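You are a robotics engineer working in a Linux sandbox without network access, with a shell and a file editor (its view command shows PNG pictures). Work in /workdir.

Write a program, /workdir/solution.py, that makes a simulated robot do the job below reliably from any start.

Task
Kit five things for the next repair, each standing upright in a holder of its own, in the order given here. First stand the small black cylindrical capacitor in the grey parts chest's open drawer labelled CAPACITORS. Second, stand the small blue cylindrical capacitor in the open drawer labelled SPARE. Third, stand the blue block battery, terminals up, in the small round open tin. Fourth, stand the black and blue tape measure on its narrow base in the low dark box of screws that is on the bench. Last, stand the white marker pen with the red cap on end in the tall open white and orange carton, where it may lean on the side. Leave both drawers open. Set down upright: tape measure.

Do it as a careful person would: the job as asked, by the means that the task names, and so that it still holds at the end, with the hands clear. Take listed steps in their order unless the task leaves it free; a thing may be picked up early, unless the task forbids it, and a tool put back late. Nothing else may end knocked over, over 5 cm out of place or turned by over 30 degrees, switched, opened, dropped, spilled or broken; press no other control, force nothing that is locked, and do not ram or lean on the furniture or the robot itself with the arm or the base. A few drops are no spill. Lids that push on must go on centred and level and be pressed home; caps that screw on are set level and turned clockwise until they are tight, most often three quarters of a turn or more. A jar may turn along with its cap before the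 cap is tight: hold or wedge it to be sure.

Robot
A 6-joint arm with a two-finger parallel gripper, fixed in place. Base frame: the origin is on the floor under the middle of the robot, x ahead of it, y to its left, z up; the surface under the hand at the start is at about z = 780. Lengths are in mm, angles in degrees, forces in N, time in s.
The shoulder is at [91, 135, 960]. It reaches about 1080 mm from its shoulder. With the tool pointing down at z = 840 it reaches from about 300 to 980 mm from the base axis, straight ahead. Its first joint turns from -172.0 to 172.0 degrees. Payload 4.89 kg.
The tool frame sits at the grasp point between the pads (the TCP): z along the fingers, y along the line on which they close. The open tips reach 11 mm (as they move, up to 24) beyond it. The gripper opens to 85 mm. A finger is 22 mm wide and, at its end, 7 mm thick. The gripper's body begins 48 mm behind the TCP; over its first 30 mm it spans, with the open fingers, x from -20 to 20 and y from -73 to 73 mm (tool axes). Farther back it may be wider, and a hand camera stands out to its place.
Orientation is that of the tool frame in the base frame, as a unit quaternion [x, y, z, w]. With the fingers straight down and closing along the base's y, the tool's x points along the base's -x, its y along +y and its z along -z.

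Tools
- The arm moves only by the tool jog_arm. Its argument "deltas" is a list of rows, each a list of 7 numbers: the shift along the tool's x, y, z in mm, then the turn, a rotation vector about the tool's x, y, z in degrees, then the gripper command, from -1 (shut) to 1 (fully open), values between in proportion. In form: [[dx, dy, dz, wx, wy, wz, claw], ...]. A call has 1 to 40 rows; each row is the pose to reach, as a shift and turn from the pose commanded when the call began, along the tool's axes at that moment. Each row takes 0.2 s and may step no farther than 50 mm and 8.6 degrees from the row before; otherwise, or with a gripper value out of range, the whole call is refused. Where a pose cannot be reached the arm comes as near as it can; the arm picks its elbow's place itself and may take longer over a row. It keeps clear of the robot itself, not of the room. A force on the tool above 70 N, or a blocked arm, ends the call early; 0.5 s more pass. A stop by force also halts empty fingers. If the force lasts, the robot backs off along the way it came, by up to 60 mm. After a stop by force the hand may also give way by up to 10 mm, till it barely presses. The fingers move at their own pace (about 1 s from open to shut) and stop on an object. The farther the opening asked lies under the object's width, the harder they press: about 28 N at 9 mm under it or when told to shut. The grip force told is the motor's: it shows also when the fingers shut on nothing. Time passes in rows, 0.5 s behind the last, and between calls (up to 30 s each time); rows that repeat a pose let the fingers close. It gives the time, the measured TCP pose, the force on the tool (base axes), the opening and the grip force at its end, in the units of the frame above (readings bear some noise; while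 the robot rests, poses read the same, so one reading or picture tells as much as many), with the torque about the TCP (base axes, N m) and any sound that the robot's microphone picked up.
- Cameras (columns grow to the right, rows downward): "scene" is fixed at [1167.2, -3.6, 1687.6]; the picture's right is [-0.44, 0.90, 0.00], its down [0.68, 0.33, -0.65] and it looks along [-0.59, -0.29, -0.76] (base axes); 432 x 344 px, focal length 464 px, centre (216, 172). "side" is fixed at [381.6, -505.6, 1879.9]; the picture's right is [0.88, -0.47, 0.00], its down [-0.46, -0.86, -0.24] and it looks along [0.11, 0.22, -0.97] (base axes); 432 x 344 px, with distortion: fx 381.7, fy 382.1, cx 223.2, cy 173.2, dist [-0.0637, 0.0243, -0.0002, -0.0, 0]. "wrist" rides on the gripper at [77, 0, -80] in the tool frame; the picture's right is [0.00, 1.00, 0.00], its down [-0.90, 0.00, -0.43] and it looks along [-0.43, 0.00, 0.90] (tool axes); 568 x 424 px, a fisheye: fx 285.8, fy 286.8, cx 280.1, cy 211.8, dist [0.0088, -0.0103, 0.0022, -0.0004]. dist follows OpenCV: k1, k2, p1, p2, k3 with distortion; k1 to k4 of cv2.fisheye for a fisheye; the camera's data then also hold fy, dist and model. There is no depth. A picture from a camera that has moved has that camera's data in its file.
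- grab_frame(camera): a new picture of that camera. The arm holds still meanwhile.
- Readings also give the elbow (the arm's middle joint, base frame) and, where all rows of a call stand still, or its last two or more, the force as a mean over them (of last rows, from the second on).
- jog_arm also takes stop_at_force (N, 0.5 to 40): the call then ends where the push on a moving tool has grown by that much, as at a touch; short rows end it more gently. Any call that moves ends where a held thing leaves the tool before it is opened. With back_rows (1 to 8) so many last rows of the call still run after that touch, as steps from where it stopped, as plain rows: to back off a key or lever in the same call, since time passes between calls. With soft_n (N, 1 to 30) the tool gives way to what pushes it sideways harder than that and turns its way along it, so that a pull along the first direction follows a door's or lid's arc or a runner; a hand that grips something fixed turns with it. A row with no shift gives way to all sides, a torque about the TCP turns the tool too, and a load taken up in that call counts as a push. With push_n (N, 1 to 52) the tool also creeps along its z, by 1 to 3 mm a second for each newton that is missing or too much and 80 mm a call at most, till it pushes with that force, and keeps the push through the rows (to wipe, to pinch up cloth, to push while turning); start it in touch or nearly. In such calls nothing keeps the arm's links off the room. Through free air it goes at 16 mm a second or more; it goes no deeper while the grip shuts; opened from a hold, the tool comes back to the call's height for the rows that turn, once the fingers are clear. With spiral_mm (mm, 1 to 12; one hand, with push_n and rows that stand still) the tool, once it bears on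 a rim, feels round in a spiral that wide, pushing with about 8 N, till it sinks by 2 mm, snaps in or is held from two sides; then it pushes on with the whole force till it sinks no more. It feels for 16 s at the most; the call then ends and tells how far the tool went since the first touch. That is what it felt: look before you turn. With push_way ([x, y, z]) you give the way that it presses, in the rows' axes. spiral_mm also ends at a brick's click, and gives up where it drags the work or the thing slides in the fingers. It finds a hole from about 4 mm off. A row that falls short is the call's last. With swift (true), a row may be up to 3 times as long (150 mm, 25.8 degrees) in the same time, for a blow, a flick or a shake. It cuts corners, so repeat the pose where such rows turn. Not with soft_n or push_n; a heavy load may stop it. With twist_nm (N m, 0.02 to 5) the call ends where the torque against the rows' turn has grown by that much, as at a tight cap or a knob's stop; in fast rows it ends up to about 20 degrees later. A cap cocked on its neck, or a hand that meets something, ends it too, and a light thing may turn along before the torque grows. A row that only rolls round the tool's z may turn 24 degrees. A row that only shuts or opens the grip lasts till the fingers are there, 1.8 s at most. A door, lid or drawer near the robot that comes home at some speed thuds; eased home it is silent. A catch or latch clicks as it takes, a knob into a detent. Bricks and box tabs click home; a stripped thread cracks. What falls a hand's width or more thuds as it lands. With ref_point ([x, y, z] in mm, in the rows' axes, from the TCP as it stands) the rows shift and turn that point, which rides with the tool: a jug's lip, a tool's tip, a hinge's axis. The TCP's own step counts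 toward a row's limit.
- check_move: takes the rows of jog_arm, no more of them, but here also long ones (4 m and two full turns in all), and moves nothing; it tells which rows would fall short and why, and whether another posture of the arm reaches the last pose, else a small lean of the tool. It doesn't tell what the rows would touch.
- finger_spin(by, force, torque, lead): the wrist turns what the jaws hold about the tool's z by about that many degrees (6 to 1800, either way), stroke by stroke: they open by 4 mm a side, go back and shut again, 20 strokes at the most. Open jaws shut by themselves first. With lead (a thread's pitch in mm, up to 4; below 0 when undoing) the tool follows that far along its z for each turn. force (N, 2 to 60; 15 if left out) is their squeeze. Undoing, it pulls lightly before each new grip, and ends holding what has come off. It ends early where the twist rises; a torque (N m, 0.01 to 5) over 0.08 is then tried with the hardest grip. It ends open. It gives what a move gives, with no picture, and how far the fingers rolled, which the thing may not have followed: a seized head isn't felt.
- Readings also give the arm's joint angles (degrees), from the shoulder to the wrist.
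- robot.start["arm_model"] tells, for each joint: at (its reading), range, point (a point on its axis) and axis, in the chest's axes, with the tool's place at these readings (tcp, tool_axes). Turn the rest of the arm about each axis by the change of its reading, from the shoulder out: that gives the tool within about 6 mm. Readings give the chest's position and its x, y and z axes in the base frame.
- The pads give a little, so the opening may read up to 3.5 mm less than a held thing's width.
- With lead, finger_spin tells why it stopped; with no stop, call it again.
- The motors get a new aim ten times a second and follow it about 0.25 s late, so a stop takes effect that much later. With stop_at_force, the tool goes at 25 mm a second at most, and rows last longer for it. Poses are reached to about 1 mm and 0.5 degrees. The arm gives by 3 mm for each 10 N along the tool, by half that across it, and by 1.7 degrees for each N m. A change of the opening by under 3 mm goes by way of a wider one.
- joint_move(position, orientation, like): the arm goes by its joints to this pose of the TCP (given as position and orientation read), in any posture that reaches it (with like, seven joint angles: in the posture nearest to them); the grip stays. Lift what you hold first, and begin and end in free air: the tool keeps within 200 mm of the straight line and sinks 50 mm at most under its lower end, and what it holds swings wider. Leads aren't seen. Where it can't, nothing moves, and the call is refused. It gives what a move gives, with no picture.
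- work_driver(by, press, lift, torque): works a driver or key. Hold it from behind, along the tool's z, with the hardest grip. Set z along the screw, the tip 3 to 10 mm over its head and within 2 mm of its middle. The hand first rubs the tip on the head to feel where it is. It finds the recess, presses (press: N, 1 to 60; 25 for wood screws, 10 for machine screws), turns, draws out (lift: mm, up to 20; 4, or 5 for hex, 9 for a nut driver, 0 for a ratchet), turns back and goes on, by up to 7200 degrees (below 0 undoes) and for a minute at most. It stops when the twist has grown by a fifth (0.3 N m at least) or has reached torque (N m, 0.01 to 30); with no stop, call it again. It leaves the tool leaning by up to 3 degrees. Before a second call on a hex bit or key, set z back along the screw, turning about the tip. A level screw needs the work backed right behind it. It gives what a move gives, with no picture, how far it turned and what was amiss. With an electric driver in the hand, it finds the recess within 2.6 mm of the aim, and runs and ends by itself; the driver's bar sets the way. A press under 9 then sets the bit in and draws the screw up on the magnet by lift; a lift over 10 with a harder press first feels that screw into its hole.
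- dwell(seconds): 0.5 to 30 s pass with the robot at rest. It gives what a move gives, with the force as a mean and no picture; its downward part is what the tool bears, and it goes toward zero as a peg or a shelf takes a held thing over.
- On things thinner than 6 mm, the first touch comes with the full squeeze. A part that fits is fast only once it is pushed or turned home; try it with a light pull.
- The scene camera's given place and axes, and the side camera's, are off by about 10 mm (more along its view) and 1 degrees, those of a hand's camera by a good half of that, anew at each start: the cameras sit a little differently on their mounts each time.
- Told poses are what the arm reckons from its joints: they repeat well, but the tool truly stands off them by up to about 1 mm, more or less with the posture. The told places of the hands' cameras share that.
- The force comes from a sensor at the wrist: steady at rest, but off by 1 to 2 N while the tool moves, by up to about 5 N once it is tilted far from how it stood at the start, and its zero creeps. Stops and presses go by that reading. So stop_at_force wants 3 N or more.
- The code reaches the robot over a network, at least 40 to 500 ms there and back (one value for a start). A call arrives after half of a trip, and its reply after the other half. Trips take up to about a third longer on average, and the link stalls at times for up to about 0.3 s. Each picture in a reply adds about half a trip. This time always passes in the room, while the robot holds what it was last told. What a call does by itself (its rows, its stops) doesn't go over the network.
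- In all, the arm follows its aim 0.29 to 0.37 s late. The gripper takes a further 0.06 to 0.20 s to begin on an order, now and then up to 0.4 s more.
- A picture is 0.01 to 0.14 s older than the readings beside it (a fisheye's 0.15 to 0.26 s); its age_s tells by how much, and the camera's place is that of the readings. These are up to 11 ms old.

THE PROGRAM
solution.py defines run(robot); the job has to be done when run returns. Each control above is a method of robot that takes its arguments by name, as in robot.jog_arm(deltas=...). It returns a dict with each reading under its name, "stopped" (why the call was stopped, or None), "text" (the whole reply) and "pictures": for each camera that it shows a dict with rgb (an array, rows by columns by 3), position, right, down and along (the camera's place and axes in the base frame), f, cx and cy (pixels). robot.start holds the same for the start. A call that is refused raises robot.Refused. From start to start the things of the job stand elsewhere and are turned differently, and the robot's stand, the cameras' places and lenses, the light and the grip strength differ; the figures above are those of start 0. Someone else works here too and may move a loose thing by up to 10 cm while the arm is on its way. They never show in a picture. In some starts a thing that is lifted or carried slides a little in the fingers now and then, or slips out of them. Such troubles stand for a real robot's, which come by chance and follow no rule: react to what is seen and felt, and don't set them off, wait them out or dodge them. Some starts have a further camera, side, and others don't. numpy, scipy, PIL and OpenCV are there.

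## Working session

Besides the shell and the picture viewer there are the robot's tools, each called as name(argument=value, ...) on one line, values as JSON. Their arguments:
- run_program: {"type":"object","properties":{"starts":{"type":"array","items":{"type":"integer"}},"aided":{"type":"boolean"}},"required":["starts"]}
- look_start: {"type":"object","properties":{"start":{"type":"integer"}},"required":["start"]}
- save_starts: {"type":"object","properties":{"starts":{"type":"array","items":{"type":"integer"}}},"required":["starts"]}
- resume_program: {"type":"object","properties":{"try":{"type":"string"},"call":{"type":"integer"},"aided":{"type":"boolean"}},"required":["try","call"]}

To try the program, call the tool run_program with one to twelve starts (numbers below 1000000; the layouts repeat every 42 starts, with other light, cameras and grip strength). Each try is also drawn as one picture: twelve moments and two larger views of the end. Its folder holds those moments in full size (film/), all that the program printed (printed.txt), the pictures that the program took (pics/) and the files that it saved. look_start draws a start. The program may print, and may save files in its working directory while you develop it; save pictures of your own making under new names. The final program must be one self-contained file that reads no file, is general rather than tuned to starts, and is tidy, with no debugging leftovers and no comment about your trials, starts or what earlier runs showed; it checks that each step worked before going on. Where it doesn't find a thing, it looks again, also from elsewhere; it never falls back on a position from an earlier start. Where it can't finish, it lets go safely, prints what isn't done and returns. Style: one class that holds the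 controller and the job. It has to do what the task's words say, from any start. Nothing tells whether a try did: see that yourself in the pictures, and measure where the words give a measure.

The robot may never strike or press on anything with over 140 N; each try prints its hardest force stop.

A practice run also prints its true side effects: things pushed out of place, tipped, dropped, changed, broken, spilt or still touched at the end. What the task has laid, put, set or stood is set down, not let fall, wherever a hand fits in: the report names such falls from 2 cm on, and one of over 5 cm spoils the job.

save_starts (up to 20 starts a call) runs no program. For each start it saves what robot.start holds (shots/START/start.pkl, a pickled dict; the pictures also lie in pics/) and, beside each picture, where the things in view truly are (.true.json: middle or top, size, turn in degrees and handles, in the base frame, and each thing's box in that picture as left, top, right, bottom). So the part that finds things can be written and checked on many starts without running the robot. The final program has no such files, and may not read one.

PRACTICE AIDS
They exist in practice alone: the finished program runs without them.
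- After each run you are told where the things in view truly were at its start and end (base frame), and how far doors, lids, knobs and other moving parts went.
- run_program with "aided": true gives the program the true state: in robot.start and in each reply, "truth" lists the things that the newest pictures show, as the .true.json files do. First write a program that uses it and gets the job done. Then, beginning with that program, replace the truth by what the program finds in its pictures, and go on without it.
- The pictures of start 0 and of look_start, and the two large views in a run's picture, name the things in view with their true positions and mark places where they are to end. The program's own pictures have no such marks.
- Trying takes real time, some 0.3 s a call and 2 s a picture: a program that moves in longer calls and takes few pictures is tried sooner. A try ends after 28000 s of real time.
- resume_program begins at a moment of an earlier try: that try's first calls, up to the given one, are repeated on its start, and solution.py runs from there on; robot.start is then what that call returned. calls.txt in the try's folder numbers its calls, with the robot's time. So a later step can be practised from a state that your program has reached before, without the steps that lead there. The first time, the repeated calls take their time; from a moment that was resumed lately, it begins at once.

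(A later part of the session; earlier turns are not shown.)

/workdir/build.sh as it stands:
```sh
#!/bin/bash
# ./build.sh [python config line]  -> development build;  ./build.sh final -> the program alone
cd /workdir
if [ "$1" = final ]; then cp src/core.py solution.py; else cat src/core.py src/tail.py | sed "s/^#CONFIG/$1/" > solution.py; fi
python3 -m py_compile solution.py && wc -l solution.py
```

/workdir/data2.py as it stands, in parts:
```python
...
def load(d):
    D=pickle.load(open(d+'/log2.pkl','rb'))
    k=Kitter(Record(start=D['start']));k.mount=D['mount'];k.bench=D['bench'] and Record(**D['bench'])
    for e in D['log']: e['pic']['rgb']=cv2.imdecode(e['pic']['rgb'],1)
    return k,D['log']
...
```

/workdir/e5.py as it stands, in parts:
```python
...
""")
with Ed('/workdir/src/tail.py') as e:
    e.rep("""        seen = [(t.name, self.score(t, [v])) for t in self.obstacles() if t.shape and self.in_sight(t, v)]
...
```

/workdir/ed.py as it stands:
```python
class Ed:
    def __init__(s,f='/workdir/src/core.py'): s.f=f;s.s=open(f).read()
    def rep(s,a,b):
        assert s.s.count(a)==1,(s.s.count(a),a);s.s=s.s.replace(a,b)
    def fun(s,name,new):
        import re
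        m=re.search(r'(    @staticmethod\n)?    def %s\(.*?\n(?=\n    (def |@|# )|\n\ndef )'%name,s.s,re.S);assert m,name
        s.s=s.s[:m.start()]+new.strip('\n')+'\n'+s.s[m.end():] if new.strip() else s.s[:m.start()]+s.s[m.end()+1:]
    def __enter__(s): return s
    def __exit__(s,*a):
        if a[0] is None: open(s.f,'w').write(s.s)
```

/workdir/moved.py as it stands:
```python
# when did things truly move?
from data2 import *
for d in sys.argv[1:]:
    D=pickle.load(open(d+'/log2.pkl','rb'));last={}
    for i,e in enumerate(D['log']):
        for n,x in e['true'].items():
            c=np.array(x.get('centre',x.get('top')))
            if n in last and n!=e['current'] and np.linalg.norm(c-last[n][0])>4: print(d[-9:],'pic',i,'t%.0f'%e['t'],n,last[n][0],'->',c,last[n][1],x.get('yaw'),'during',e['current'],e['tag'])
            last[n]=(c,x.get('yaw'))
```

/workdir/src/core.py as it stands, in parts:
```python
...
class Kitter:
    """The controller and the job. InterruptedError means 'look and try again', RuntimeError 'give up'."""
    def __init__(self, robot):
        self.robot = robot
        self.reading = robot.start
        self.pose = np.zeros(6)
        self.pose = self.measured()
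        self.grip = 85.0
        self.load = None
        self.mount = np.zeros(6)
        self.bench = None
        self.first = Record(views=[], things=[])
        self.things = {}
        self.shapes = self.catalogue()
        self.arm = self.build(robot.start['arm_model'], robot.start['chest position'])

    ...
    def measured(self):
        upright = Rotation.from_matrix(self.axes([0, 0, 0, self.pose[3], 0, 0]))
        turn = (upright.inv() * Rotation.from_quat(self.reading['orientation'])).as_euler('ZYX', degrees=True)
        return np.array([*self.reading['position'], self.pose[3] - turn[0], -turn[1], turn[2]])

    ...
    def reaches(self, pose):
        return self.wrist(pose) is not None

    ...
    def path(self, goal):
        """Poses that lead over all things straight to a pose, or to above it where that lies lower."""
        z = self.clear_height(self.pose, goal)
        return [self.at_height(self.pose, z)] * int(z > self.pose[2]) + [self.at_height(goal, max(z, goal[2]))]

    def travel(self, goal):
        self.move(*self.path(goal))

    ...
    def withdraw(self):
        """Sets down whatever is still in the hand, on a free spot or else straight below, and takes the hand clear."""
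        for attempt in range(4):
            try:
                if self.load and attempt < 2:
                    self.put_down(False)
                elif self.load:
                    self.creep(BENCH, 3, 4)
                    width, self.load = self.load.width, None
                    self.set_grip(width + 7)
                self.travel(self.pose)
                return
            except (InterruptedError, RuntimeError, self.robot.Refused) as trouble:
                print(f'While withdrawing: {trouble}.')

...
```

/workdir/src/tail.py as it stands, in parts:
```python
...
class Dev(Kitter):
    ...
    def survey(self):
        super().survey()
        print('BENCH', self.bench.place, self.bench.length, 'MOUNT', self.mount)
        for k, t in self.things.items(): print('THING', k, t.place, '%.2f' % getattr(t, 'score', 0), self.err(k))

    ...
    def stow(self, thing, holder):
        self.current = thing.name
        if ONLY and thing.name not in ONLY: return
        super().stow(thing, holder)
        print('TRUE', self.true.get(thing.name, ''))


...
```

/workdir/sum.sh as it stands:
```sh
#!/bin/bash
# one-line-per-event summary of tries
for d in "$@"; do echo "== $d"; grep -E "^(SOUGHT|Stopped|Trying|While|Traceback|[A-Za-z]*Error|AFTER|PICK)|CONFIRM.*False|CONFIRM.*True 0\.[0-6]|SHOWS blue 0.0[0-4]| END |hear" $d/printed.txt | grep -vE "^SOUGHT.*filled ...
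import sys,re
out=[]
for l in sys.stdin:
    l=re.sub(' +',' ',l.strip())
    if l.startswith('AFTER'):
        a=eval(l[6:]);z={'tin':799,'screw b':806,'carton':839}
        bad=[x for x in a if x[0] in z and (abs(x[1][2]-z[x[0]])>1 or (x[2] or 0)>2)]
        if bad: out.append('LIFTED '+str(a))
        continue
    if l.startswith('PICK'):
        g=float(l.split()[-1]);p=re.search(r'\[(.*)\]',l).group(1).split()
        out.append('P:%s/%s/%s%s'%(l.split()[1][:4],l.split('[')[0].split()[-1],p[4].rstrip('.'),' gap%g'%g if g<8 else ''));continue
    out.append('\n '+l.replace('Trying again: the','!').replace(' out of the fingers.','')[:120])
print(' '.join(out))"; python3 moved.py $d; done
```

run_program(starts=[18,24,25,29,21,27,30,32,33,39], aided=true)

```text
start 18: the program ran to its end; ended at 355 s after 158 calls; force stops 0; side effects: none; picture: runs/019_start18/film.png
truly, at the start (base frame, mm): capacitor middle [314.0, -445.0, 798.0], turned 49.0 degrees; capacitors drawer top [729.0, -572.0, 900.0], turned -135.0 degrees; capacitor middle [352.0, -276.0, 798.0], turned -57.0 degrees; spare drawer top [594.0, -707.0, 900.0], turned -135.0 degrees; block battery middle [446.0, -131.0, 804.0], turned 12.0 degrees; small tin middle [388.0, -411.0, 799.0], turned -19.0 degrees; tape measure middle [608.0, -36.0, 813.0], turned 35.0 degrees; box of wood screws middle [552.0, -153.0, 806.0], turned 32.0 degrees; marker pen middle [733.0, 99.0, 789.0], turned 26.0 degrees; light bulb box middle [682.0, -216.0, 839.0], turned 85.0 degrees; wooden stand middle [1846.0, 626.0, 415.0], turned -76.0 degrees; paint brush middle [445.0, -579.0, 787.0], turned -47.0 degrees; mobile phone middle [612.0, -505.0, 784.0], turned 150.0 degrees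; charging plug middle [652.0, -436.0, 784.0], turned 150.0 degrees
truly, at the end (base frame, mm): capacitor middle [724.0, -568.0, 919.0], turned 51.0 degrees; capacitors drawer top [729.0, -572.0, 900.0], turned -135.0 degrees; capacitor middle [589.0, -702.0, 919.0], turned -56.0 degrees; spare drawer top [594.0, -707.0, 900.0], turned -135.0 degrees; block battery middle [387.0, -410.0, 806.0], turned 14.0 degrees; small tin middle [388.0, -411.0, 799.0], turned -19.0 degrees; tape measure middle [551.0, -153.0, 816.0], turned 32.0 degrees; box of wood screws middle [551.0, -153.0, 806.0], turned 32.0 degrees; marker pen middle [684.0, -214.0, 850.0], turned -101.0 degrees; light bulb box middle [682.0, -216.0, 839.0], turned 85.0 degrees; wooden stand middle [1846.0, 626.0, 415.0], turned -76.0 degrees; iron cord middle [807.0, -327.0, 788.0]; charging plug middle [652.0, -436.0, 784.0], turned 150.0 degrees; air gun hose middle [863.0, -235.0, 811.0]; mobile phone middle [612.0, -505.0, 784.0], turned 150.0 degrees; alcohol spray bottle trigger middle [919.0, -424.0, 960.0], turned to -0.0 degrees (shut 0.0, open 20.0)
truly, parts that move: air heat knob turns from 0 (shut) to 270 (open) degrees: 0 at the start, 0 to 0 on the way, 0 at the end; air flow knob turns from 0 (shut) to 270 (open) degrees: 135 at the start, 135 to 135 on the way, 135 at the end; iron heat knob turns from 0 (shut) to 270 (open) degrees: 0 at the start, 0 to 0 on the way, 0 at the end; air switch turns from -12 (shut) to 12 (open) degrees: -12 at the start, -12 to -12 on the way, -12 at the end; alcohol spray bottle trigger turns from 0 (shut) to 20 (open) degrees: -0 at the start, -0 to -0 on the way, -0 at the end; right bench drawer slides from 0 (shut) to 300 (open) mm: 0 at the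 start, 0 to 0 on the way, 0 at the end; capacitors drawer slides from 0 (shut) to 105 (open) mm: 105 at the start, 104.9 to 105 on the way, 104.9 at the end; spare drawer slides from 0 (shut) to 105 (open) mm: 105 at the start, 105 to 105 on the way, 105 at the end





















































































































































































































































































































































































































































































































































































































































































































































































































































































































































































































































































































































































































































































































































































































































































































































































































































































































































































































































































































































































































































































































































































































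












































































































































































































































































































































































.

start 24: the program ran to its end; ended at 495 s after 233 calls; force stops 0; side effects: none; picture: runs/019_start24/film.png
truly, at the start (base frame, mm): capacitor middle [328.0, -257.0, 798.0], turned -108.0 degrees; capacitors drawer top [729.0, -572.0, 900.0], turned -135.0 degrees; capacitor middle [274.0, -295.0, 798.0], turned -86.0 degrees; spare drawer top [594.0, -707.0, 900.0], turned -135.0 degrees; block battery middle [458.0, -386.0, 804.0], turned 171.0 degrees; small tin middle [252.0, -348.0, 799.0], turned -41.0 degrees; tape measure middle [543.0, -107.0, 813.0], turned -86.0 degrees; box of wood screws middle [682.0, -153.0, 806.0], turned 141.0 degrees; marker pen middle [786.0, -20.0, 789.0], turned -158.0 degrees; light bulb box middle [630.0, -240.0, 839.0], turned 165.0 degrees; wooden stand middle [1846.0, 626.0, 415.0], turned -76.0 degrees
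truly, at the end (base frame, mm): capacitor middle [722.0, -568.0, 919.0], turned -107.0 degrees; capacitors drawer top [729.0, -572.0, 900.0], turned -135.0 degrees; spare drawer top [594.0, -707.0, 900.0], turned -135.0 degrees; block battery middle [252.0, -349.0, 806.0], turned 154.0 degrees; small tin middle [252.0, -348.0, 799.0], turned -42.0 degrees; tape measure middle [681.0, -152.0, 816.0], turned -37.0 degrees; box of wood screws middle [682.0, -153.0, 806.0], turned 141.0 degrees; marker pen middle [631.0, -240.0, 850.0], turned -97.0 degrees; light bulb box middle [630.0, -240.0, 839.0], turned 165.0 degrees; wooden stand middle [1846.0, 626.0, 415.0], turned -76.0 degrees; charging plug middle [652.0, -436.0, 784.0], turned 150.0 degrees; iron cord middle [807.0, -327.0, 788.0]; mobile phone middle [612.0, -505.0, 784.0], turned 150.0 degrees; right bench drawer middle [535.0, -287.0, 666.0], slid to 0.0 (shut 0.0, open 300.0); air gun hose middle [863.0, -235.0, 811.0]; capacitors drawer middle [739.0, -583.0, 913.0], slid to 105.0 (shut 0.0, open 105.0)
truly, parts that move: air heat knob turns from 0 (shut) to 270 (open) degrees: 0 at the start, 0 to 0 on the way, 0 at the end; air flow knob turns from 0 (shut) to 270 (open) degrees: 135 at the start, 135 to 135 on the way, 135 at the end; iron heat knob turns from 0 (shut) to 270 (open) degrees: 0 at the start, 0 to 0 on the way, 0 at the end; air switch turns from -12 (shut) to 12 (open) degrees: -12 at the start, -12 to -12 on the way, -12 at the end; alcohol spray bottle trigger turns from 0 (shut) to 20 (open) degrees: -0 at the start, -0 to -0 on the way, -0 at the end; right bench drawer slides from 0 (shut) to 300 (open) mm: 0 at the start, 0 to 0 on the way, 0 at the end; capacitors drawer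 slides from 0 (shut) to 105 (open) mm: 105 at the start, 105 to 105 on the way, 105 at the end; spare drawer slides from 0 (shut) to 105 (open) mm: 105 at the start, 105 to 105 on the way, 105 at the end



















































































































































































































































































































































































































































































































































































































































































































































































































































































































































































































































































































































































































































































































































































































































































































































































































































































































































































































































































































































































































































































































































































































































































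














































































































































































































































































































.

start 25: the program ran to its end; ended at 549 s after 240 calls; force stops 0; side effects: none; picture: runs/019_start25/film.png
truly, at the start (base frame, mm): capacitor middle [361.0, -204.0, 798.0], turned 158.0 degrees; capacitors drawer top [693.0, -537.0, 900.0], turned -135.0 degrees; capacitor middle [424.0, -119.0, 798.0], turned -90.0 degrees; spare drawer top [559.0, -672.0, 900.0], turned -135.0 degrees; block battery middle [580.0, -7.0, 804.0], turned -94.0 degrees; small tin middle [374.0, -329.0, 799.0], turned 148.0 degrees; tape measure middle [500.0, -22.0, 813.0], turned 133.0 degrees; box of wood screws middle [467.0, -206.0, 806.0], turned 51.0 degrees; marker pen middle [659.0, 133.0, 789.0], turned -126.0 degrees; light bulb box middle [574.0, -257.0, 839.0], turned -68.0 degrees; wooden stand middle [1811.0, 661.0, 415.0], turned -76.0 degrees
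truly, at the end (base frame, mm): capacitor middle [688.0, -532.0, 919.0], turned 159.0 degrees; capacitors drawer top [693.0, -537.0, 900.0], turned -135.0 degrees; capacitor middle [553.0, -667.0, 919.0], turned -89.0 degrees; spare drawer top [559.0, -672.0, 900.0], turned -135.0 degrees; block battery middle [375.0, -329.0, 806.0], turned 4.0 degrees; small tin middle [375.0, -329.0, 799.0], turned 146.0 degrees; tape measure middle [470.0, -203.0, 816.0], turned 51.0 degrees; box of wood screws middle [467.0, -206.0, 806.0], turned 51.0 degrees; marker pen middle [571.0, -260.0, 850.0], turned -154.0 degrees; light bulb box middle [574.0, -257.0, 839.0], turned -68.0 degrees; charging plug middle [616.0, -401.0, 784.0], turned 150.0 degrees; mobile phone middle [576.0, -470.0, 784.0], turned 150.0 degrees; iron cord middle [772.0, -292.0, 788.0]; capacitors drawer middle [704.0, -548.0, 913.0], slid to 105.0 (shut 0.0, open 105.0); paint brush middle [402.0, -536.0, 787.0], turned -47.0 degrees; air gun hose middle [828.0, -200.0, 811.0]
truly, parts that move: air heat knob turns from 0 (shut) to 270 (open) degrees: 0 at the start, 0 to 0 on the way, 0 at the end; air flow knob turns from 0 (shut) to 270 (open) degrees: 135 at the start, 135 to 135 on the way, 135 at the end; iron heat knob turns from 0 (shut) to 270 (open) degrees: 0 at the start, 0 to 0 on the way, 0 at the end; air switch turns from -12 (shut) to 12 (open) degrees: -12 at the start, -12 to -12 on the way, -12 at the end; alcohol spray bottle trigger turns from 0 (shut) to 20 (open) degrees: -0 at the start, -0 to -0 on the way, -0 at the end; right bench drawer slides from 0 (shut) to 300 (open) mm: 0 at the start, 0 to 0 on the way, 0 at the end; capacitors drawer slides from 0 (shut) to 105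 (open) mm: 105 at the start, 105 to 105 on the way, 105 at the end; spare drawer slides from 0 (shut) to 105 (open) mm: 105 at the start, 105 to 105 on the way, 105 at the end















































































































































































































































































































































































































































































































































































































































































































































































































































































































































































































































































































































































































































































































































































































































































































































































































































































































































































































































































































































































































































































































































































































































































































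


















































































































































































































































































.

start 29: the program ran to its end; ended at 464 s after 194 calls; force stops 0; side effects: none; picture: runs/019_start29/film.png
truly, at the start (base frame, mm): capacitor middle [612.0, -188.0, 798.0], turned 108.0 degrees; capacitors drawer top [693.0, -608.0, 900.0], turned -135.0 degrees; capacitor middle [409.0, -423.0, 798.0], turned -168.0 degrees; spare drawer top [559.0, -743.0, 900.0], turned -135.0 degrees; block battery middle [403.0, -335.0, 804.0], turned 63.0 degrees; small tin middle [299.0, -494.0, 799.0], turned -163.0 degrees; tape measure middle [581.0, -221.0, 813.0], turned 131.0 degrees; box of wood screws middle [457.0, -484.0, 806.0], turned -134.0 degrees; marker pen middle [766.0, 126.0, 789.0], turned 167.0 degrees; light bulb box middle [704.0, -182.0, 839.0], turned -106.0 degrees; wooden stand middle [1811.0, 591.0, 415.0], turned -76.0 degrees
truly, at the end (base frame, mm): capacitor middle [688.0, -603.0, 919.0], turned 19.0 degrees; capacitors drawer top [693.0, -608.0, 900.0], turned -135.0 degrees; spare drawer top [559.0, -743.0, 900.0], turned -135.0 degrees; block battery middle [299.0, -493.0, 806.0], turned 64.0 degrees; small tin middle [299.0, -494.0, 799.0], turned -163.0 degrees; tape measure middle [449.0, -488.0, 816.0], turned 46.0 degrees; box of wood screws middle [456.0, -483.0, 806.0], turned -134.0 degrees; marker pen middle [705.0, -184.0, 850.0], turned 78.0 degrees; light bulb box middle [704.0, -182.0, 839.0], turned -106.0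 degrees; air gun hose middle [828.0, -271.0, 811.0]; tin lid middle [849.0, 0.0, 785.0], turned -135.0 degrees; iron cord middle [772.0, -362.0, 788.0]; air flow knob middle [971.0, -279.0, 848.0], turned to 135.0 degrees (shut 0.0, open 270.0); air heat knob middle [992.0, -233.0, 848.0], turned to 0.0 degrees (shut 0.0, open 270.0); iron heat knob middle [950.0, -324.0, 848.0], turned to 0.0 degrees (shut 0.0, open 270.0); air switch middle [988.0, -264.0, 809.0], turned to -12.0 degrees (shut -12.0, open 12.0)
truly, parts that move: air heat knob turns from 0 (shut) to 270 (open) degrees: 0 at the start, 0 to 0 on the way, 0 at the end; alcohol spray bottle trigger turns from 0 (shut) to 20 (open) degrees: -0 at the start, -0 to -0 on the way, -0 at the end; iron heat knob turns from 0 (shut) to 270 (open) degrees: 0 at the start, 0 to 0 on the way, 0 at the end; iron switch turns from -12 (shut) to 12 (open) degrees: -12 at the start, -12 to -12 on the way, -12 at the end; air switch turns from -12 (shut) to 12 (open) degrees: -12 at the start, -12 to -12 on the way, -12 at the end; right bench drawer slides from 0 (shut) to 300 (open) mm: 0 at the start, 0 to 0 on the way, 0 at the end; capacitors drawer slides from 0 (shut) to 105 (open) mm: 105 at the start, 104.9 to 105 on the way, 104.9 at the end; spare drawer slides from 0 (shut) to 105 (open) mm: 105 at the start, 105 to 105 on the way, 105 at the end

































































































































































































































































































































































































































































































































































































































































































































































































































































































































































































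
































































































































































































































































































































































































































































































































































































































































































































































































































































































































































































































































































































































































































































































































































































































































































































































































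.

start 21: the program ran to its end; ended at 361 s after 151 calls; force stops 0; side effects: none; picture: runs/019_start21/film.png
truly, at the start (base frame, mm): capacitor middle [265.0, -345.0, 798.0], turned 69.0 degrees; capacitors drawer top [729.0, -572.0, 900.0], turned -135.0 degrees; capacitor middle [388.0, -431.0, 798.0], turned -140.0 degrees; spare drawer top [594.0, -707.0, 900.0], turned -135.0 degrees; block battery middle [540.0, -88.0, 804.0], turned 129.0 degrees; small tin middle [302.0, -391.0, 799.0], turned -17.0 degrees; tape measure middle [682.0, 58.0, 813.0], turned -124.0 degrees; box of wood screws middle [482.0, -302.0, 806.0], turned 140.0 degrees; marker pen middle [711.0, -40.0, 789.0], turned 26.0 degrees; light bulb box middle [612.0, -157.0, 839.0], turned -22.0 degrees; wooden stand middle [1846.0, 626.0, 415.0], turned -76.0 degrees
truly, at the end (base frame, mm): capacitor middle [724.0, -566.0, 919.0], turned 69.0 degrees; capacitors drawer top [729.0, -572.0, 900.0], turned -135.0 degrees; capacitor middle [589.0, -701.0, 919.0], turned -139.0 degrees; spare drawer top [594.0, -707.0, 900.0], turned -135.0 degrees; block battery middle [304.0, -391.0, 806.0], turned 124.0 degrees; small tin middle [302.0, -391.0, 799.0], turned -17.0 degrees; tape measure middle [483.0, -300.0, 816.0], turned -39.0 degrees; box of wood screws middle [482.0, -301.0, 806.0], turned 141.0 degrees; marker pen middle [614.0, -156.0, 850.0], turned 72.0 degrees; light bulb box middle [612.0, -157.0, 839.0], turned -23.0 degrees; wooden stand middle [1846.0, 626.0, 415.0], turned -76.0 degrees; air gun hose middle [863.0, -235.0, 811.0]; iron cord middle [807.0, -327.0, 788.0]; tin lid middle [884.0, 36.0, 785.0], turned -135.0 degrees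; iron heat knob middle [986.0, -289.0, 848.0], turned to 0.0 degrees (shut 0.0, open 270.0); air flow knob middle [1007.0, -243.0, 848.0], turned to 135.0 degrees (shut 0.0, open 270.0)
truly, parts that move: air heat knob turns from 0 (shut) to 270 (open) degrees: 0 at the start, 0 to 0 on the way, 0 at the end; air flow knob turns from 0 (shut) to 270 (open) degrees: 135 at the start, 135 to 135 on the way, 135 at the end; iron heat knob turns from 0 (shut) to 270 (open) degrees: 0 at the start, 0 to 0 on the way, 0 at the end; air switch turns from -12 (shut) to 12 (open) degrees: -12 at the start, -12 to -12 on the way, -12 at the end; alcohol spray bottle trigger turns from 0 (shut) to 20 (open) degrees: -0 at the start, -0 to -0 on the way, -0 at the end; right bench drawer slides from 0 (shut) to 300 (open) mm: 0 at the start, 0 to 0 on the way, 0 at the end; capacitors drawer slides from 0 (shut) to 105 (open) mm: 105 at the start, 104.9 to 105 on the way, 104.9 at the end; spare drawer slides from 0 (shut) to 105 (open) mm: 105 at the start, 104.9 to 105 on the way, 104.9 at the end









































































































































































































































































































































































































































































































































































































































































































































































































































































































































































































































































































































































































































































































































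
























































































































































































































































































































































































































































































































































































































































































































































































































































































































































































































































































































































































































































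.

start 27: the program ran to its end; ended at 419 s after 190 calls; force stops 0; side effects: none; picture: runs/019_start27/film.png
truly, at the start (base frame, mm): capacitor middle [543.0, -226.0, 798.0], turned 46.0 degrees; capacitors drawer top [729.0, -572.0, 900.0], turned -135.0 degrees; capacitor middle [423.0, -144.0, 798.0], turned 159.0 degrees; spare drawer top [594.0, -707.0, 900.0], turned -135.0 degrees; block battery middle [534.0, -121.0, 804.0], turned -12.0 degrees; small tin middle [296.0, -399.0, 799.0], turned 9.0 degrees; tape measure middle [570.0, -55.0, 813.0], turned -180.0 degrees; box of wood screws middle [482.0, -306.0, 806.0], turned 104.0 degrees; marker pen middle [747.0, 105.0, 789.0], turned -84.0 degrees; light bulb box middle [701.0, -10.0, 839.0], turned 129.0 degrees
truly, at the end (base frame, mm): capacitor middle [723.0, -567.0, 919.0], turned -3.0 degrees; capacitors drawer top [729.0, -572.0, 900.0], turned -135.0 degrees; capacitor middle [588.0, -702.0, 919.0], turned 143.0 degrees; spare drawer top [594.0, -707.0, 900.0], turned -135.0 degrees; block battery middle [297.0, -400.0, 806.0], turned -16.0 degrees; small tin middle [296.0, -399.0, 799.0], turned 9.0 degrees; tape measure middle [482.0, -305.0, 816.0], turned 105.0 degrees; box of wood screws middle [482.0, -306.0, 806.0], turned 104.0 degrees; marker pen middle [695.0, -3.0, 850.0], turned 124.0 degrees; light bulb box middle [701.0, -10.0, 839.0], turned 129.0 degrees; tin lid middle [884.0, 36.0, 785.0], turned -135.0 degrees; air gun hose middle [863.0, -235.0, 811.0]; air heat knob middle [1027.0, -198.0, 848.0], turned to 0.0 degrees (shut 0.0, open 270.0); iron cord middle [807.0, -327.0, 788.0]; air flow knob middle [1007.0, -243.0, 848.0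], turned to 135.0 degrees (shut 0.0, open 270.0); air switch middle [1023.0, -229.0, 809.0], turned to -12.0 degrees (shut -12.0, open 12.0)
truly, parts that move: air heat knob turns from 0 (shut) to 270 (open) degrees: 0 at the start, 0 to 0 on the way, 0 at the end; air flow knob turns from 0 (shut) to 270 (open) degrees: 135 at the start, 135 to 135 on the way, 135 at the end; iron heat knob turns from 0 (shut) to 270 (open) degrees: 0 at the start, 0 to 0 on the way, 0 at the end; air switch turns from -12 (shut) to 12 (open) degrees: -12 at the start, -12 to -12 on the way, -12 at the end; alcohol spray bottle trigger turns from 0 (shut) to 20 (open) degrees: -0 at the start, -0 to -0 on the way, -0 at the end; right bench drawer slides from 0 (shut) to 300 (open) mm: 0 at the start, 0 to 0 on the way, 0 at the end; capacitors drawer slides from 0 (shut) to 105 (open) mm: 105 at the start, 105 to 105 on the way, 105 at the end; spare drawer slides from 0 (shut) to 105 (open) mm: 105 at the start, 105 to 105 on the way, 105 at the end






























































































































































































































































































































































































































































































































































































































































































































































































































































































































































































































































































































































































































































































































































































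



































































































































































































































































































































































































































































































































































































































































































































































































































































































































































































































































































































































































.

start 30: the program ran to its end; ended at 412 s after 174 calls; force stops 0; side effects: none; picture: runs/019_start30/film.png
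truly, at the start (base frame, mm): capacitor middle [390.0, -213.0, 798.0], turned -85.0 degrees; capacitors drawer top [658.0, -572.0, 900.0], turned -135.0 degrees; capacitor middle [369.0, -157.0, 798.0], turned -20.0 degrees; spare drawer top [523.0, -707.0, 900.0], turned -135.0 degrees; block battery middle [547.0, -55.0, 804.0], turned 30.0 degrees; small tin middle [349.0, -291.0, 799.0], turned 48.0 degrees; tape measure middle [478.0, -158.0, 813.0], turned -46.0 degrees; box of wood screws middle [233.0, -320.0, 806.0], turned -124.0 degrees; marker pen middle [764.0, 89.0, 789.0], turned -125.0 degrees; light bulb box middle [658.0, -71.0, 839.0], turned 141.0 degrees; wooden stand middle [1775.0, 626.0, 415.0], turned -76.0 degrees; charging plug middle [581.0, -436.0, 784.0], turned 150.0 degrees; mobile phone middle [541.0, -505.0, 784.0], turned 150.0 degrees
truly, at the end (base frame, mm): capacitor middle [653.0, -567.0, 919.0], turned -84.0 degrees; capacitors drawer top [658.0, -572.0, 900.0], turned -135.0 degrees; capacitor middle [518.0, -702.0, 919.0], turned -38.0 degrees; spare drawer top [523.0, -707.0, 900.0], turned -135.0 degrees; block battery middle [350.0, -293.0, 806.0], turned 35.0 degrees; small tin middle [350.0, -292.0, 799.0], turned 48.0 degrees; tape measure middle [233.0, -318.0, 816.0], turned -125.0 degrees; box of wood screws middle [232.0, -320.0, 806.0], turned -124.0 degrees; marker pen middle [659.0, -69.0, 850.0], turned 43.0 degrees; light bulb box middle [658.0, -71.0, 839.0], turned 141.0 degrees; tin lid middle [813.0, 36.0, 785.0], turned -135.0 degrees; air gun hose middle [792.0, -235.0, 811.0]; air heat knob middle [957.0, -198.0, 848.0], turned to 0.0 degrees (shut 0.0, open 270.0); iron cord middle [736.0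, -327.0, 788.0]; air flow knob middle [936.0, -243.0, 848.0], turned to 135.0 degrees (shut 0.0, open 270.0); iron heat knob middle [915.0, -289.0, 848.0], turned to 0.0 degrees (shut 0.0, open 270.0)
truly, parts that move: air heat knob turns from 0 (shut) to 270 (open) degrees: 0 at the start, 0 to 0 on the way, 0 at the end; air flow knob turns from 0 (shut) to 270 (open) degrees: 135 at the start, 135 to 135 on the way, 135 at the end; iron heat knob turns from 0 (shut) to 270 (open) degrees: 0 at the start, 0 to 0 on the way, 0 at the end; alcohol spray bottle trigger turns from 0 (shut) to 20 (open) degrees: -0 at the start, -0 to -0 on the way, -0 at the end; right bench drawer slides from 0 (shut) to 300 (open) mm: 0 at the start, 0 to 0 on the way, 0 at the end; capacitors drawer slides from 0 (shut) to 105 (open) mm: 105 at the start, 105 to 105 on the way, 105 at the end; spare drawer slides from 0 (shut) to 105 (open) mm: 105 at the start, 105 to 105 on the way, 105 at the end; cells drawer slides from 0 (shut) to 105 (open) mm: 0 at the start, 0 to 0 on the way, 0 at the end













































































































































































































































































































































































































































































































































































































































































































































































































































































































































































































































































































































































































































































































































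




















































































































































































































































































































































































































































































































































































































































































































































































































































































































































































































































































































































































































































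.

start 32: the program ran to its end; ended at 363 s after 174 calls; force stops 0; side effects: none; picture: runs/019_start32/film.png
truly, at the start (base frame, mm): capacitor middle [530.0, -117.0, 798.0], turned -94.0 degrees; capacitors drawer top [799.0, -572.0, 900.0], turned -135.0 degrees; capacitor middle [452.0, -507.0, 798.0], turned -106.0 degrees; spare drawer top [665.0, -707.0, 900.0], turned -135.0 degrees; block battery middle [733.0, -117.0, 804.0], turned 89.0 degrees; small tin middle [643.0, -350.0, 799.0], turned -169.0 degrees; tape measure middle [608.0, -115.0, 813.0], turned 157.0 degrees; box of wood screws middle [402.0, -353.0, 806.0], turned -161.0 degrees; marker pen middle [811.0, -81.0, 789.0], turned 154.0 degrees; light bulb box middle [743.0, -215.0, 839.0], turned -127.0 degrees; wooden stand middle [1917.0, 626.0, 415.0], turned -76.0 degrees
truly, at the end (base frame, mm): capacitor middle [795.0, -567.0, 919.0], turned -93.0 degrees; capacitors drawer top [799.0, -572.0, 900.0], turned -135.0 degrees; capacitor middle [659.0, -702.0, 919.0], turned -107.0 degrees; spare drawer top [665.0, -707.0, 900.0], turned -135.0 degrees; block battery middle [643.0, -349.0, 806.0], turned 85.0 degrees; small tin middle [643.0, -349.0, 799.0], turned -169.0 degrees; tape measure middle [401.0, -352.0, 816.0], turned -161.0 degrees; box of wood screws middle [402.0, -353.0, 806.0], turned -161.0 degrees; marker pen middle [741.0, -215.0, 850.0], turned 78.0 degrees; light bulb box middle [743.0, -215.0, 839.0], turned -127.0 degrees; wooden stand middle [1917.0, 626.0, 415.0], turned -76.0 degrees; air gun hose middle [934.0, -235.0, 811.0]; iron cord middle [878.0, -327.0, 788.0]; charging plug middle [722.0, -436.0, 784.0],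 turned 150.0 degrees; tin lid middle [955.0, 36.0, 785.0], turned -135.0 degrees; iron heat knob middle [1056.0, -289.0, 848.0], turned to 0.0 degrees (shut 0.0, open 270.0)
truly, parts that move: air heat knob turns from 0 (shut) to 270 (open) degrees: 0 at the start, 0 to 0 on the way, 0 at the end; air flow knob turns from 0 (shut) to 270 (open) degrees: 135 at the start, 135 to 135 on the way, 135 at the end; iron heat knob turns from 0 (shut) to 270 (open) degrees: 0 at the start, 0 to 0 on the way, 0 at the end; alcohol spray bottle trigger turns from 0 (shut) to 20 (open) degrees: -0 at the start, -0 to -0 on the way, -0 at the end; right bench drawer slides from 0 (shut) to 300 (open) mm: 0 at the start, 0 to 0 on the way, 0 at the end; capacitors drawer slides from 0 (shut) to 105 (open) mm: 105 at the start, 104.8 to 105 on the way, 104.9 at the end; spare drawer slides from 0 (shut) to 105 (open) mm: 105 at the start, 105 to 105 on the way, 105 at the end; cells drawer slides from 0 (shut) to 105 (open) mm: 0 at the start, 0 to 0 on the way, 0 at the end




































































































































































































































































































































































































































































































































































































































































































































































































































































































































































































































































































































































































































































































































































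





























































































































































































































































































































































































































































































































































































































































































































































































































































































































































































































































































































































































































.

start 33: the program ran to its end; ended at 406 s after 188 calls; force stops 0; side effects: none; picture: runs/019_start33/film.png
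truly, at the start (base frame, mm): capacitor middle [515.0, -327.0, 798.0], turned 90.0 degrees; capacitors drawer top [764.0, -608.0, 900.0], turned -135.0 degrees; capacitor middle [311.0, -344.0, 798.0], turned 137.0 degrees; spare drawer top [629.0, -743.0, 900.0], turned -135.0 degrees; block battery middle [461.0, -379.0, 804.0], turned -68.0 degrees; small tin middle [373.0, -327.0, 799.0], turned 165.0 degrees; tape measure middle [667.0, -67.0, 813.0], turned -26.0 degrees; box of wood screws middle [696.0, -269.0, 806.0], turned 77.0 degrees; marker pen middle [805.0, -109.0, 789.0], turned 2.0 degrees; light bulb box middle [541.0, -139.0, 839.0], turned -123.0 degrees; wooden stand middle [1882.0, 591.0, 415.0], turned -76.0 degrees
truly, at the end (base frame, mm): capacitor middle [759.0, -602.0, 919.0], turned 90.0 degrees; capacitors drawer top [764.0, -608.0, 900.0], turned -135.0 degrees; capacitor middle [625.0, -736.0, 919.0], turned 119.0 degrees; spare drawer top [629.0, -743.0, 900.0], turned -135.0 degrees; block battery middle [375.0, -327.0, 806.0], turned -65.0 degrees; small tin middle [374.0, -326.0, 799.0], turned 165.0 degrees; tape measure middle [697.0, -268.0, 816.0], turned -103.0 degrees; box of wood screws middle [696.0, -269.0, 806.0], turned 77.0 degrees; marker pen middle [542.0, -139.0, 850.0], turned -127.0 degrees; light bulb box middle [541.0, -139.0, 839.0], turned -123.0 degrees; wooden stand middle [1882.0, 591.0, 415.0], turned -76.0 degrees; charging plug middle [687.0, -472.0, 784.0], turned 150.0 degrees; iron cord middle [843.0, -362.0, 788.0]; air gun hose middle [898.0, -271.0, 811.0]; mobile phone middle [647.0, -541.0, 784.0], turned 150.0 degrees
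truly, parts that move: air heat knob turns from 0 (shut) to 270 (open) degrees: 0 at the start, 0 to 0 on the way, 0 at the end; air flow knob turns from 0 (shut) to 270 (open) degrees: 135 at the start, 135 to 135 on the way, 135 at the end; iron heat knob turns from 0 (shut) to 270 (open) degrees: 0 at the start, 0 to 0 on the way, 0 at the end; alcohol spray bottle trigger turns from 0 (shut) to 20 (open) degrees: -0 at the start, -0 to -0 on the way, -0 at the end; right bench drawer slides from 0 (shut) to 300 (open) mm: 0 at the start, 0 to 0 on the way, 0 at the end; capacitors drawer slides from 0 (shut) to 105 (open) mm: 105 at the start, 104.9 to 105 on the way, 104.9 at the end; spare drawer slides from 0 (shut) to 105 (open) mm: 105 at the start, 105 to 105 on the way, 105 at the end; cells drawer slides from 0 (shut) to 105 (open) mm: 0 at the start, 0 to 0 on the way, 0 at the end



















































































































































































































































































































































































































































































































































































































































































































































































































































































































































































































































































































































































































































































































































































































































































































































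














































































































































































































































































































































































































































































































































































































































































































































































































































































































































































































































.

start 39: the program ran to its end; ended at 366 s after 151 calls; force stops 0; side effects: none; picture: runs/019_start39/film.png
truly, at the start (base frame, mm): capacitor middle [439.0, -285.0, 798.0], turned 141.0 degrees; capacitors drawer top [764.0, -608.0, 900.0], turned -135.0 degrees; capacitor middle [287.0, -421.0, 798.0], turned 101.0 degrees; spare drawer top [629.0, -743.0, 900.0], turned -135.0 degrees; block battery middle [646.0, -212.0, 804.0], turned 110.0 degrees; small tin middle [571.0, -420.0, 799.0], turned -175.0 degrees; tape measure middle [582.0, -169.0, 813.0], turned 143.0 degrees; box of wood screws middle [636.0, -322.0, 806.0], turned 159.0 degrees; marker pen middle [769.0, 40.0, 789.0], turned 58.0 degrees; light bulb box middle [725.0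, -118.0, 839.0], turned -110.0 degrees; wooden stand middle [1882.0, 591.0, 415.0], turned -76.0 degrees
truly, at the end (base frame, mm): capacitor middle [759.0, -603.0, 919.0], turned 141.0 degrees; capacitors drawer top [764.0, -608.0, 900.0], turned -135.0 degrees; capacitor middle [622.0, -738.0, 919.0], turned 101.0 degrees; spare drawer top [629.0, -743.0, 900.0], turned -135.0 degrees; block battery middle [571.0, -420.0, 806.0], turned 105.0 degrees; small tin middle [571.0, -420.0, 799.0], turned -175.0 degrees; tape measure middle [636.0, -322.0, 816.0], turned 159.0 degrees; box of wood screws middle [636.0, -322.0, 806.0], turned 159.0 degrees; marker pen middle [724.0, -120.0, 850.0], turned 73.0 degrees; light bulb box middle [725.0, -118.0, 839.0], turned -110.0 degrees; tin lid middle [919.0, 0.0, 785.0], turned -135.0 degrees; air gun hose middle [898.0, -271.0, 811.0]; iron cord middle [843.0, -362.0, 788.0]; air heat knob middle [1063.0, -233.0, 848.0], turned to 0.0 degrees (shut 0.0, open 270.0); air flow knob middle [1042.0, -279.0, 848.0], turned to 135.0 degrees (shut 0.0, open 270.0); iron heat knob middle [1021.0, -324.0, 848.0], turned to 0.0 degrees (shut 0.0, open 270.0)
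truly, parts that move: air heat knob turns from 0 (shut) to 270 (open) degrees: 0 at the start, 0 to 0 on the way, 0 at the end; air flow knob turns from 0 (shut) to 270 (open) degrees: 135 at the start, 135 to 135 on the way, 135 at the end; iron heat knob turns from 0 (shut) to 270 (open) degrees: 0 at the start, 0 to 0 on the way, 0 at the end; alcohol spray bottle trigger turns from 0 (shut) to 20 (open) degrees: -0 at the start, -0 to -0 on the way, -0 at the end; right bench drawer slides from 0 (shut) to 300 (open) mm: 0 at the start, 0 to 0 on the way, 0 at the end; capacitors drawer slides from 0 (shut) to 105 (open) mm: 105 at the start, 104.9 to 105 on the way, 104.9 at the end; spare drawer slides from 0 (shut) to 105 (open) mm: 105 at the start, 104.9 to 105 on the way, 104.9 at the end; cells drawer slides from 0 (shut) to 105 (open) mm: 0 at the start, 0 to 0 on the way, 0 at the end















































































































































































































































































































































































































































































































































































































































































































































































































































































































































































































































































































































































































































































































































































































































































































































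


















































































































































































































































































































































































































































































































































































































































































































































































































































































































































































































































.
```

```bash
cd /workdir; ./sum.sh runs/019_* 2>&1 | cut -c1-200; grep -h "^TRUE" runs/019_*/printed.txt | grep -o "'name': '[a-z ]*'\|'tilt': [0-9]*" | paste - - | sort | uniq -c
```

```text
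== runs/019_start18
P:blac/up/5 P:blue/up/5 P:batt/up/0 P:tape/up/0 P:mark/side/-45
== runs/019_start21
P:blac/up/5 P:blue/up/5 P:batt/up/0 gap7 P:tape/up/0 P:mark/side/-45
== runs/019_start24
P:blac/up/5 P:blue/up/5 P:batt/up/0 
 ! battery slipped 
 END battery side 1 0.59 
 END battery side -1 1.25 
 SOUGHT battery side [ 460.9 -342.7 780. 68.3] 0.97 ERR [-0.1 -3.7] -89.7 tilt 90 [461.0, -339.0, 789.0] P:batt/side/-52 
 SOUGHT battery up [ 480.1 -287.6 780. -33.3] 0.95 ERR [ 1.1 -1.6] -4.3 tilt 0 [479.0, -286.0, 804.0] P:batt/up/0 P:tape/up/0 P:mark/side/0 P:mark/side/-45
== runs/019_start25
P:blac/up/0 P:blue/up/0 
 ! blue capacitor slipped 
 SOUGHT blue capacitor up [ 423.8 -117.9 780. -45.5] 0.98 ERR [0.8 0.1] 0.0 tilt 0 [423.0, -118.0, 798.0] P:blue/up/0 P:batt/up/0 
 ! battery slipped 
 END battery edge 1 1.39 
 END battery edge -1 0.42 
 SOUGHT battery edge [608. -73.4 780. 287.5] 0.99 ERR [-0. 2.6] 85.5 tilt 90 [608.0, -76.0, 793.0] P:batt/edge/0 P:batt/edge/-52 
 SOUGHT battery up [ 642.2 -105.4 780. -2.1] 0.99 ERR [0.2 0.6] -2.1 tilt 0 [642.0, -106.0, 804.0] P:batt/up/0 P:tape/up/0 P:mark/side/-45
== runs/019_start27
P:blac/up/5 
 SOUGHT blue capacitor up [ 422.8 -144.6 780. -45.5] 0.88 ERR [-0.2 -0.6] 0.0 tilt 0 [423.0, -144.0, 798.0] 
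 ! blue capacitor seemed to have moved. 
 SOUGHT black capacitor up [ 542.9 -226.5 780. -45.5] 0.98 ERR [-0.1 -0.5] 0.0 tilt 0 [543.0, -226.0, 798.0] P:blac/up/5 P:blue/up/5 P:batt/up/0 gap4.6 P:tape/up/0 P:mark/side/-45
== runs/019_start29
P:blac/up/5 
 CONFIRM black capacitor True 0.56 by [-0.5 -0.1 0. ] ERR [-0.6 -0.2] 0.0 tilt 0 P:blue/up/5 P:batt/up/0 P:tape/up/0 P:mark/side/0 P:mark/side/-45 
 ! marker slipped 
 SOUGHT marker side [852.7 141.8 780. 150.9] 0.93 ERR [-1.3 -1.2] -0.1 tilt 0 [854.0, 143.0, 789.0] P:mark/side/-45
== runs/019_start30
P:blac/up/0 
 SOUGHT blue capacitor up [ 369.4 -157.4 780. -45.5] 0.96 ERR [ 0.4 -0.4] 0.0 tilt 0 [369.0, -157.0, 798.0] 
 ! blue capacitor seemed to have moved. 
 SOUGHT black capacitor up [ 389.8 -213.7 780. -45.5] 0.97 ERR [-0.2 -0.7] 0.0 tilt 0 [390.0, -213.0, 798.0] P:blac/up/0 P:blue/up/0 P:batt/up/0 P:tape/up/0 P:mark/side/-38
== runs/019_start32
P:blac/up/15 P:blue/up/15 P:batt/up/0 gap3.6 P:tape/up/0 
 SHOWS blue 0.039 P:mark/side/0 
 ! fingers did not close on the marker. 
 SOUGHT marker side [814.8 -9.9 780. 144.9] 0.95 ERR [-0.2 -1.9] -0.1 tilt 18 [815.0, -8.0, 789.0] P:mark/side/-45
== runs/019_start33
P:blac/up/15 P:blue/up/15 P:batt/up/0 P:tape/up/0 
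 SHOWS blue 0.046 P:mark/side/0 P:mark/side/-45 
 ! marker slipped 
 SOUGHT marker side [795.6 15.1 780. 60.3] 0.90 ERR [-0.4 2.1] -0.7 tilt 0 [796.0, 13.0, 789.0] P:mark/side/-45
== runs/019_start39
P:blac/up/15 P:blue/up/15 P:batt/up/0 P:tape/up/0 P:mark/side/-45
     10 'name': 'block battery'	'tilt': 0
     20 'name': 'capacitor'	'tilt': 0
     10 'name': 'marker pen'	'tilt': 90
     10 'name': 'tape measure'	'tilt': 1
```

```bash
cd /workdir && python3 - <<'E'
from ed import Ed
with Ed() as e:
    e.rep('''        self.pose = self.measured()
        self.grip = 85.0
''','''        self.pose = self.measured()
        self.home = self.pose.copy()
        self.grip = 85.0
''')
    e.rep('''                self.travel(self.pose)
                return
''','''                self.travel(self.home)
                return
''')
    e.rep('''        except (InterruptedError, RuntimeError, self.robot.Refused) as trouble:
            print(f'Stopped''','''        except Exception as trouble:
            print(f'Stopped''')
with Ed('/workdir/src/tail.py') as e:
    e.rep('''        super().stow(thing, holder)
''','''        try: super().stow(thing, holder)
        except Exception: traceback.print_exc(file=sys.stdout); raise
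''')
    e.rep('''        super().survey()
''','''        try: super().survey()
        except Exception: traceback.print_exc(file=sys.stdout); raise
''')
E
python3 - <<'E'
import sys; sys.path.insert(0,'/workdir')
from data2 import *
for s in range(40):
    st=pickle.load(open(f'/workdir/shots/{s}/start.pkl','rb')); k=Kitter(Record(start=st))
    if s%5==0: print(k.home, k.reaches(k.home), k.arm.lengths, k.arm.offset, k.arm.base)
E
./build.sh
```

```text
[ 591.8    16.1  1179.3    -0.     -0.      0.11] True [425.01 392.02 100.  ] 133.97767370280755 [ 59.8  -0.3 959.9]
[ 550.6  103.9 1203.5    0.    -0.     0. ] True [425.02 391.93 100.01] 133.98742066788557 [ 59.8  -0.1 960. ]
[ 291.   -399.1  1136.7     0.      0.11    0.  ] True [424.98 392.07  99.96] 133.996765823538 [ 60.1   0.  960. ]
[ 520.2   77.8 1200.3    0.    -0.     0. ] True [425.03 391.98  99.97] 134.05462623580416 [ 60.1  -0.1 959.9]
[ 507.4   119.8  1189.3     0.     -0.     -0.11] True [425.05 392.03  99.93] 133.97115836162084 [ 60.    0.1 960. ]
[ 275.1  -348.9  1206.3     0.      0.11    0.11] True [424.95 391.95  99.99] 133.9945043697127 [ 59.9   0.2 960. ]
[ 409.  -260.3 1113.8    0.    -0.     0. ] True [424.99 391.97  99.97] 134.02015764114614 [ 60.1   0.  960. ]
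[ 558.4  -49.  1214.8    0.    -0.     0. ] True [425.01 391.98  99.93] 134.0096739229249 [ 60.2  -0.1 960.1]
1299 solution.py
```

run_program(starts=[31,34,35,36,37,38,64,70,42,53,55,61], aided=true)

```text
start 31: the program ran to its end; ended at 346 s after 152 calls; force stops 0; side effects: none; picture: runs/020_start31/film.png
truly, at the start (base frame, mm): capacitor middle [284.0, -247.0, 798.0], turned 135.0 degrees; capacitors drawer top [693.0, -537.0, 900.0], turned -135.0 degrees; capacitor middle [219.0, -303.0, 798.0], turned -4.0 degrees; spare drawer top [559.0, -672.0, 900.0], turned -135.0 degrees; block battery middle [545.0, -278.0, 804.0], turned 95.0 degrees; small tin middle [277.0, -387.0, 799.0], turned 101.0 degrees; tape measure middle [626.0, -184.0, 813.0], turned -49.0 degrees; box of wood screws middle [400.0, -185.0, 806.0], turned 30.0 degrees; marker pen middle [788.0, 162.0, 789.0], turned 118.0 degrees; light bulb box middle [642.0, 26.0, 839.0], turned -170.0 degrees; wooden stand middle [1811.0, 661.0, 415.0], turned -76.0 degrees
truly, at the end (base frame, mm): capacitor middle [688.0, -531.0, 919.0], turned 138.0 degrees; capacitors drawer top [693.0, -537.0, 900.0], turned -135.0 degrees; capacitor middle [553.0, -666.0, 919.0], turned -1.0 degrees; spare drawer top [559.0, -672.0, 900.0], turned -135.0 degrees; block battery middle [276.0, -385.0, 806.0], turned 94.0 degrees; small tin middle [276.0, -386.0, 799.0], turned 101.0 degrees; tape measure middle [402.0, -185.0, 816.0], turned 29.0 degrees; box of wood screws middle [400.0, -185.0, 806.0], turned 30.0 degrees; marker pen middle [642.0, 27.0, 850.0], turned -86.0 degrees; light bulb box middle [642.0, 26.0, 839.0], turned -170.0 degrees; wooden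 stand middle [1811.0, 661.0, 415.0], turned -76.0 degrees
truly, parts that move: air heat knob turns from 0 (shut) to 270 (open) degrees: 0 at the start, 0 to 0 on the way, 0 at the end; air flow knob turns from 0 (shut) to 270 (open) degrees: 135 at the start, 135 to 135 on the way, 135 at the end; air switch turns from -12 (shut) to 12 (open) degrees: -12 at the start, -12 to -12 on the way, -12 at the end; alcohol spray bottle trigger turns from 0 (shut) to 20 (open) degrees: -0 at the start, -0 to -0 on the way, -0 at the end; right bench drawer slides from 0 (shut) to 300 (open) mm: 0 at the start, 0 to 0 on the way, 0 at the end; capacitors drawer slides from 0 (shut) to 105 (open) mm: 105 at the start, 105 to 105 on the way, 105 at the end; spare drawer slides from 0 (shut) to 105 (open) mm: 105 at the start, 104.9 to 105 on the way, 104.9 at the end; cells drawer slides from 0 (shut) to 105 (open) mm: 0 at the start, 0 to 0 on the way, 0 at the end



















































































































































































































































































































































































































































































































































































































































































































































































































































































































































































































































































































































































































































































































































































































































































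














































































































































































































































































































































































































































































































































































































































































































































































































































































































































































































































































































.

start 34: the program ran to its end; ended at 336 s after 152 calls; force stops 0; side effects: none; picture: runs/020_start34/film.png
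truly, at the start (base frame, mm): capacitor middle [337.0, -277.0, 798.0], turned 108.0 degrees; capacitors drawer top [693.0, -537.0, 900.0], turned -135.0 degrees; capacitor middle [421.0, -178.0, 798.0], turned 82.0 degrees; spare drawer top [559.0, -672.0, 900.0], turned -135.0 degrees; block battery middle [449.0, -235.0, 804.0], turned 154.0 degrees; small tin middle [386.0, -307.0, 799.0], turned -127.0 degrees; tape measure middle [526.0, -154.0, 813.0], turned -162.0 degrees; box of wood screws middle [599.0, -245.0, 806.0], turned -54.0 degrees; marker pen middle [798.0, -50.0, 789.0], turned 74.0 degrees; light bulb box middle [497.0, -303.0, 839.0], turned -37.0 degrees; wooden stand middle [1811.0, 661.0, 415.0], turned -76.0 degrees
truly, at the end (base frame, mm): capacitor middle [687.0, -532.0, 919.0], turned 130.0 degrees; capacitors drawer top [693.0, -537.0, 900.0], turned -135.0 degrees; capacitor middle [553.0, -667.0, 919.0], turned 84.0 degrees; spare drawer top [559.0, -672.0, 900.0], turned -135.0 degrees; block battery middle [389.0, -307.0, 806.0], turned 143.0 degrees; small tin middle [388.0, -307.0, 799.0], turned -127.0 degrees; tape measure middle [598.0, -246.0, 816.0], turned 126.0 degrees; box of wood screws middle [599.0, -245.0, 806.0], turned -54.0 degrees; marker pen middle [499.0, -303.0, 850.0], turned 59.0 degrees; light bulb box middle [497.0, -303.0, 839.0], turned -37.0 degrees; wooden stand middle [1811.0, 661.0, 415.0], turned -76.0 degrees
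truly, parts that move: air heat knob turns from 0 (shut) to 270 (open) degrees: 0 at the start, 0 to 0 on the way, 0 at the end; air flow knob turns from 0 (shut) to 270 (open) degrees: 135 at the start, 135 to 135 on the way, 135 at the end; iron heat knob turns from 0 (shut) to 270 (open) degrees: 0 at the start, 0 to 0 on the way, 0 at the end; air switch turns from -12 (shut) to 12 (open) degrees: -12 at the start, -12 to -12 on the way, -12 at the end; alcohol spray bottle trigger turns from 0 (shut) to 20 (open) degrees: -0 at the start, -0 to -0 on the way, -0 at the end; right bench drawer slides from 0 (shut) to 300 (open) mm: 0 at the start, 0 to 0 on the way, 0 at the end; capacitors drawer slides from 0 (shut) to 105 (open) mm: 105 at the start, 104.9 to 105 on the way, 104.9 at the end; spare drawer slides from 0 (shut) to 105 (open) mm: 105 at the start, 104.9 to 105 on the way, 105 at the end






































































































































































































































































































































































































































































































































































































































































































































































































































































































































































































































































































































































































































































































































































































































































































































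



























































































































































































































































































































































































































































































































































































































































































































































































































































































































































































































































.

start 35: the program ran to its end; ended at 492 s after 220 calls; force stops 0; side effects: none; picture: runs/020_start35/film.png
truly, at the start (base frame, mm): capacitor middle [242.0, -348.0, 798.0], turned 13.0 degrees; capacitors drawer top [729.0, -572.0, 900.0], turned -135.0 degrees; capacitor middle [374.0, -490.0, 798.0], turned -72.0 degrees; spare drawer top [594.0, -707.0, 900.0], turned -135.0 degrees; block battery middle [651.0, -123.0, 804.0], turned -58.0 degrees; small tin middle [395.0, -341.0, 799.0], turned -160.0 degrees; tape measure middle [556.0, -63.0, 813.0], turned -76.0 degrees; box of wood screws middle [581.0, -300.0, 806.0], turned 23.0 degrees; marker pen middle [853.0, -29.0, 789.0], turned 137.0 degrees; light bulb box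 middle [624.0, 6.0, 839.0], turned -132.0 degrees; wooden stand middle [1846.0, 626.0, 415.0], turned -76.0 degrees
truly, at the end (base frame, mm): capacitor middle [724.0, -566.0, 919.0], turned 13.0 degrees; capacitors drawer top [729.0, -572.0, 900.0], turned -135.0 degrees; capacitor middle [588.0, -701.0, 919.0], turned -72.0 degrees; spare drawer top [594.0, -707.0, 900.0], turned -135.0 degrees; block battery middle [395.0, -341.0, 806.0], turned -85.0 degrees; small tin middle [395.0, -341.0, 799.0], turned -159.0 degrees; tape measure middle [583.0, -300.0, 816.0], turned -157.0 degrees; box of wood screws middle [581.0, -300.0, 806.0], turned 22.0 degrees; marker pen middle [625.0, 7.0, 850.0], turned 53.0 degrees; light bulb box middle [624.0, 6.0, 839.0], turned -132.0 degrees; wooden stand middle [1846.0, 626.0, 415.0], turned -76.0 degrees
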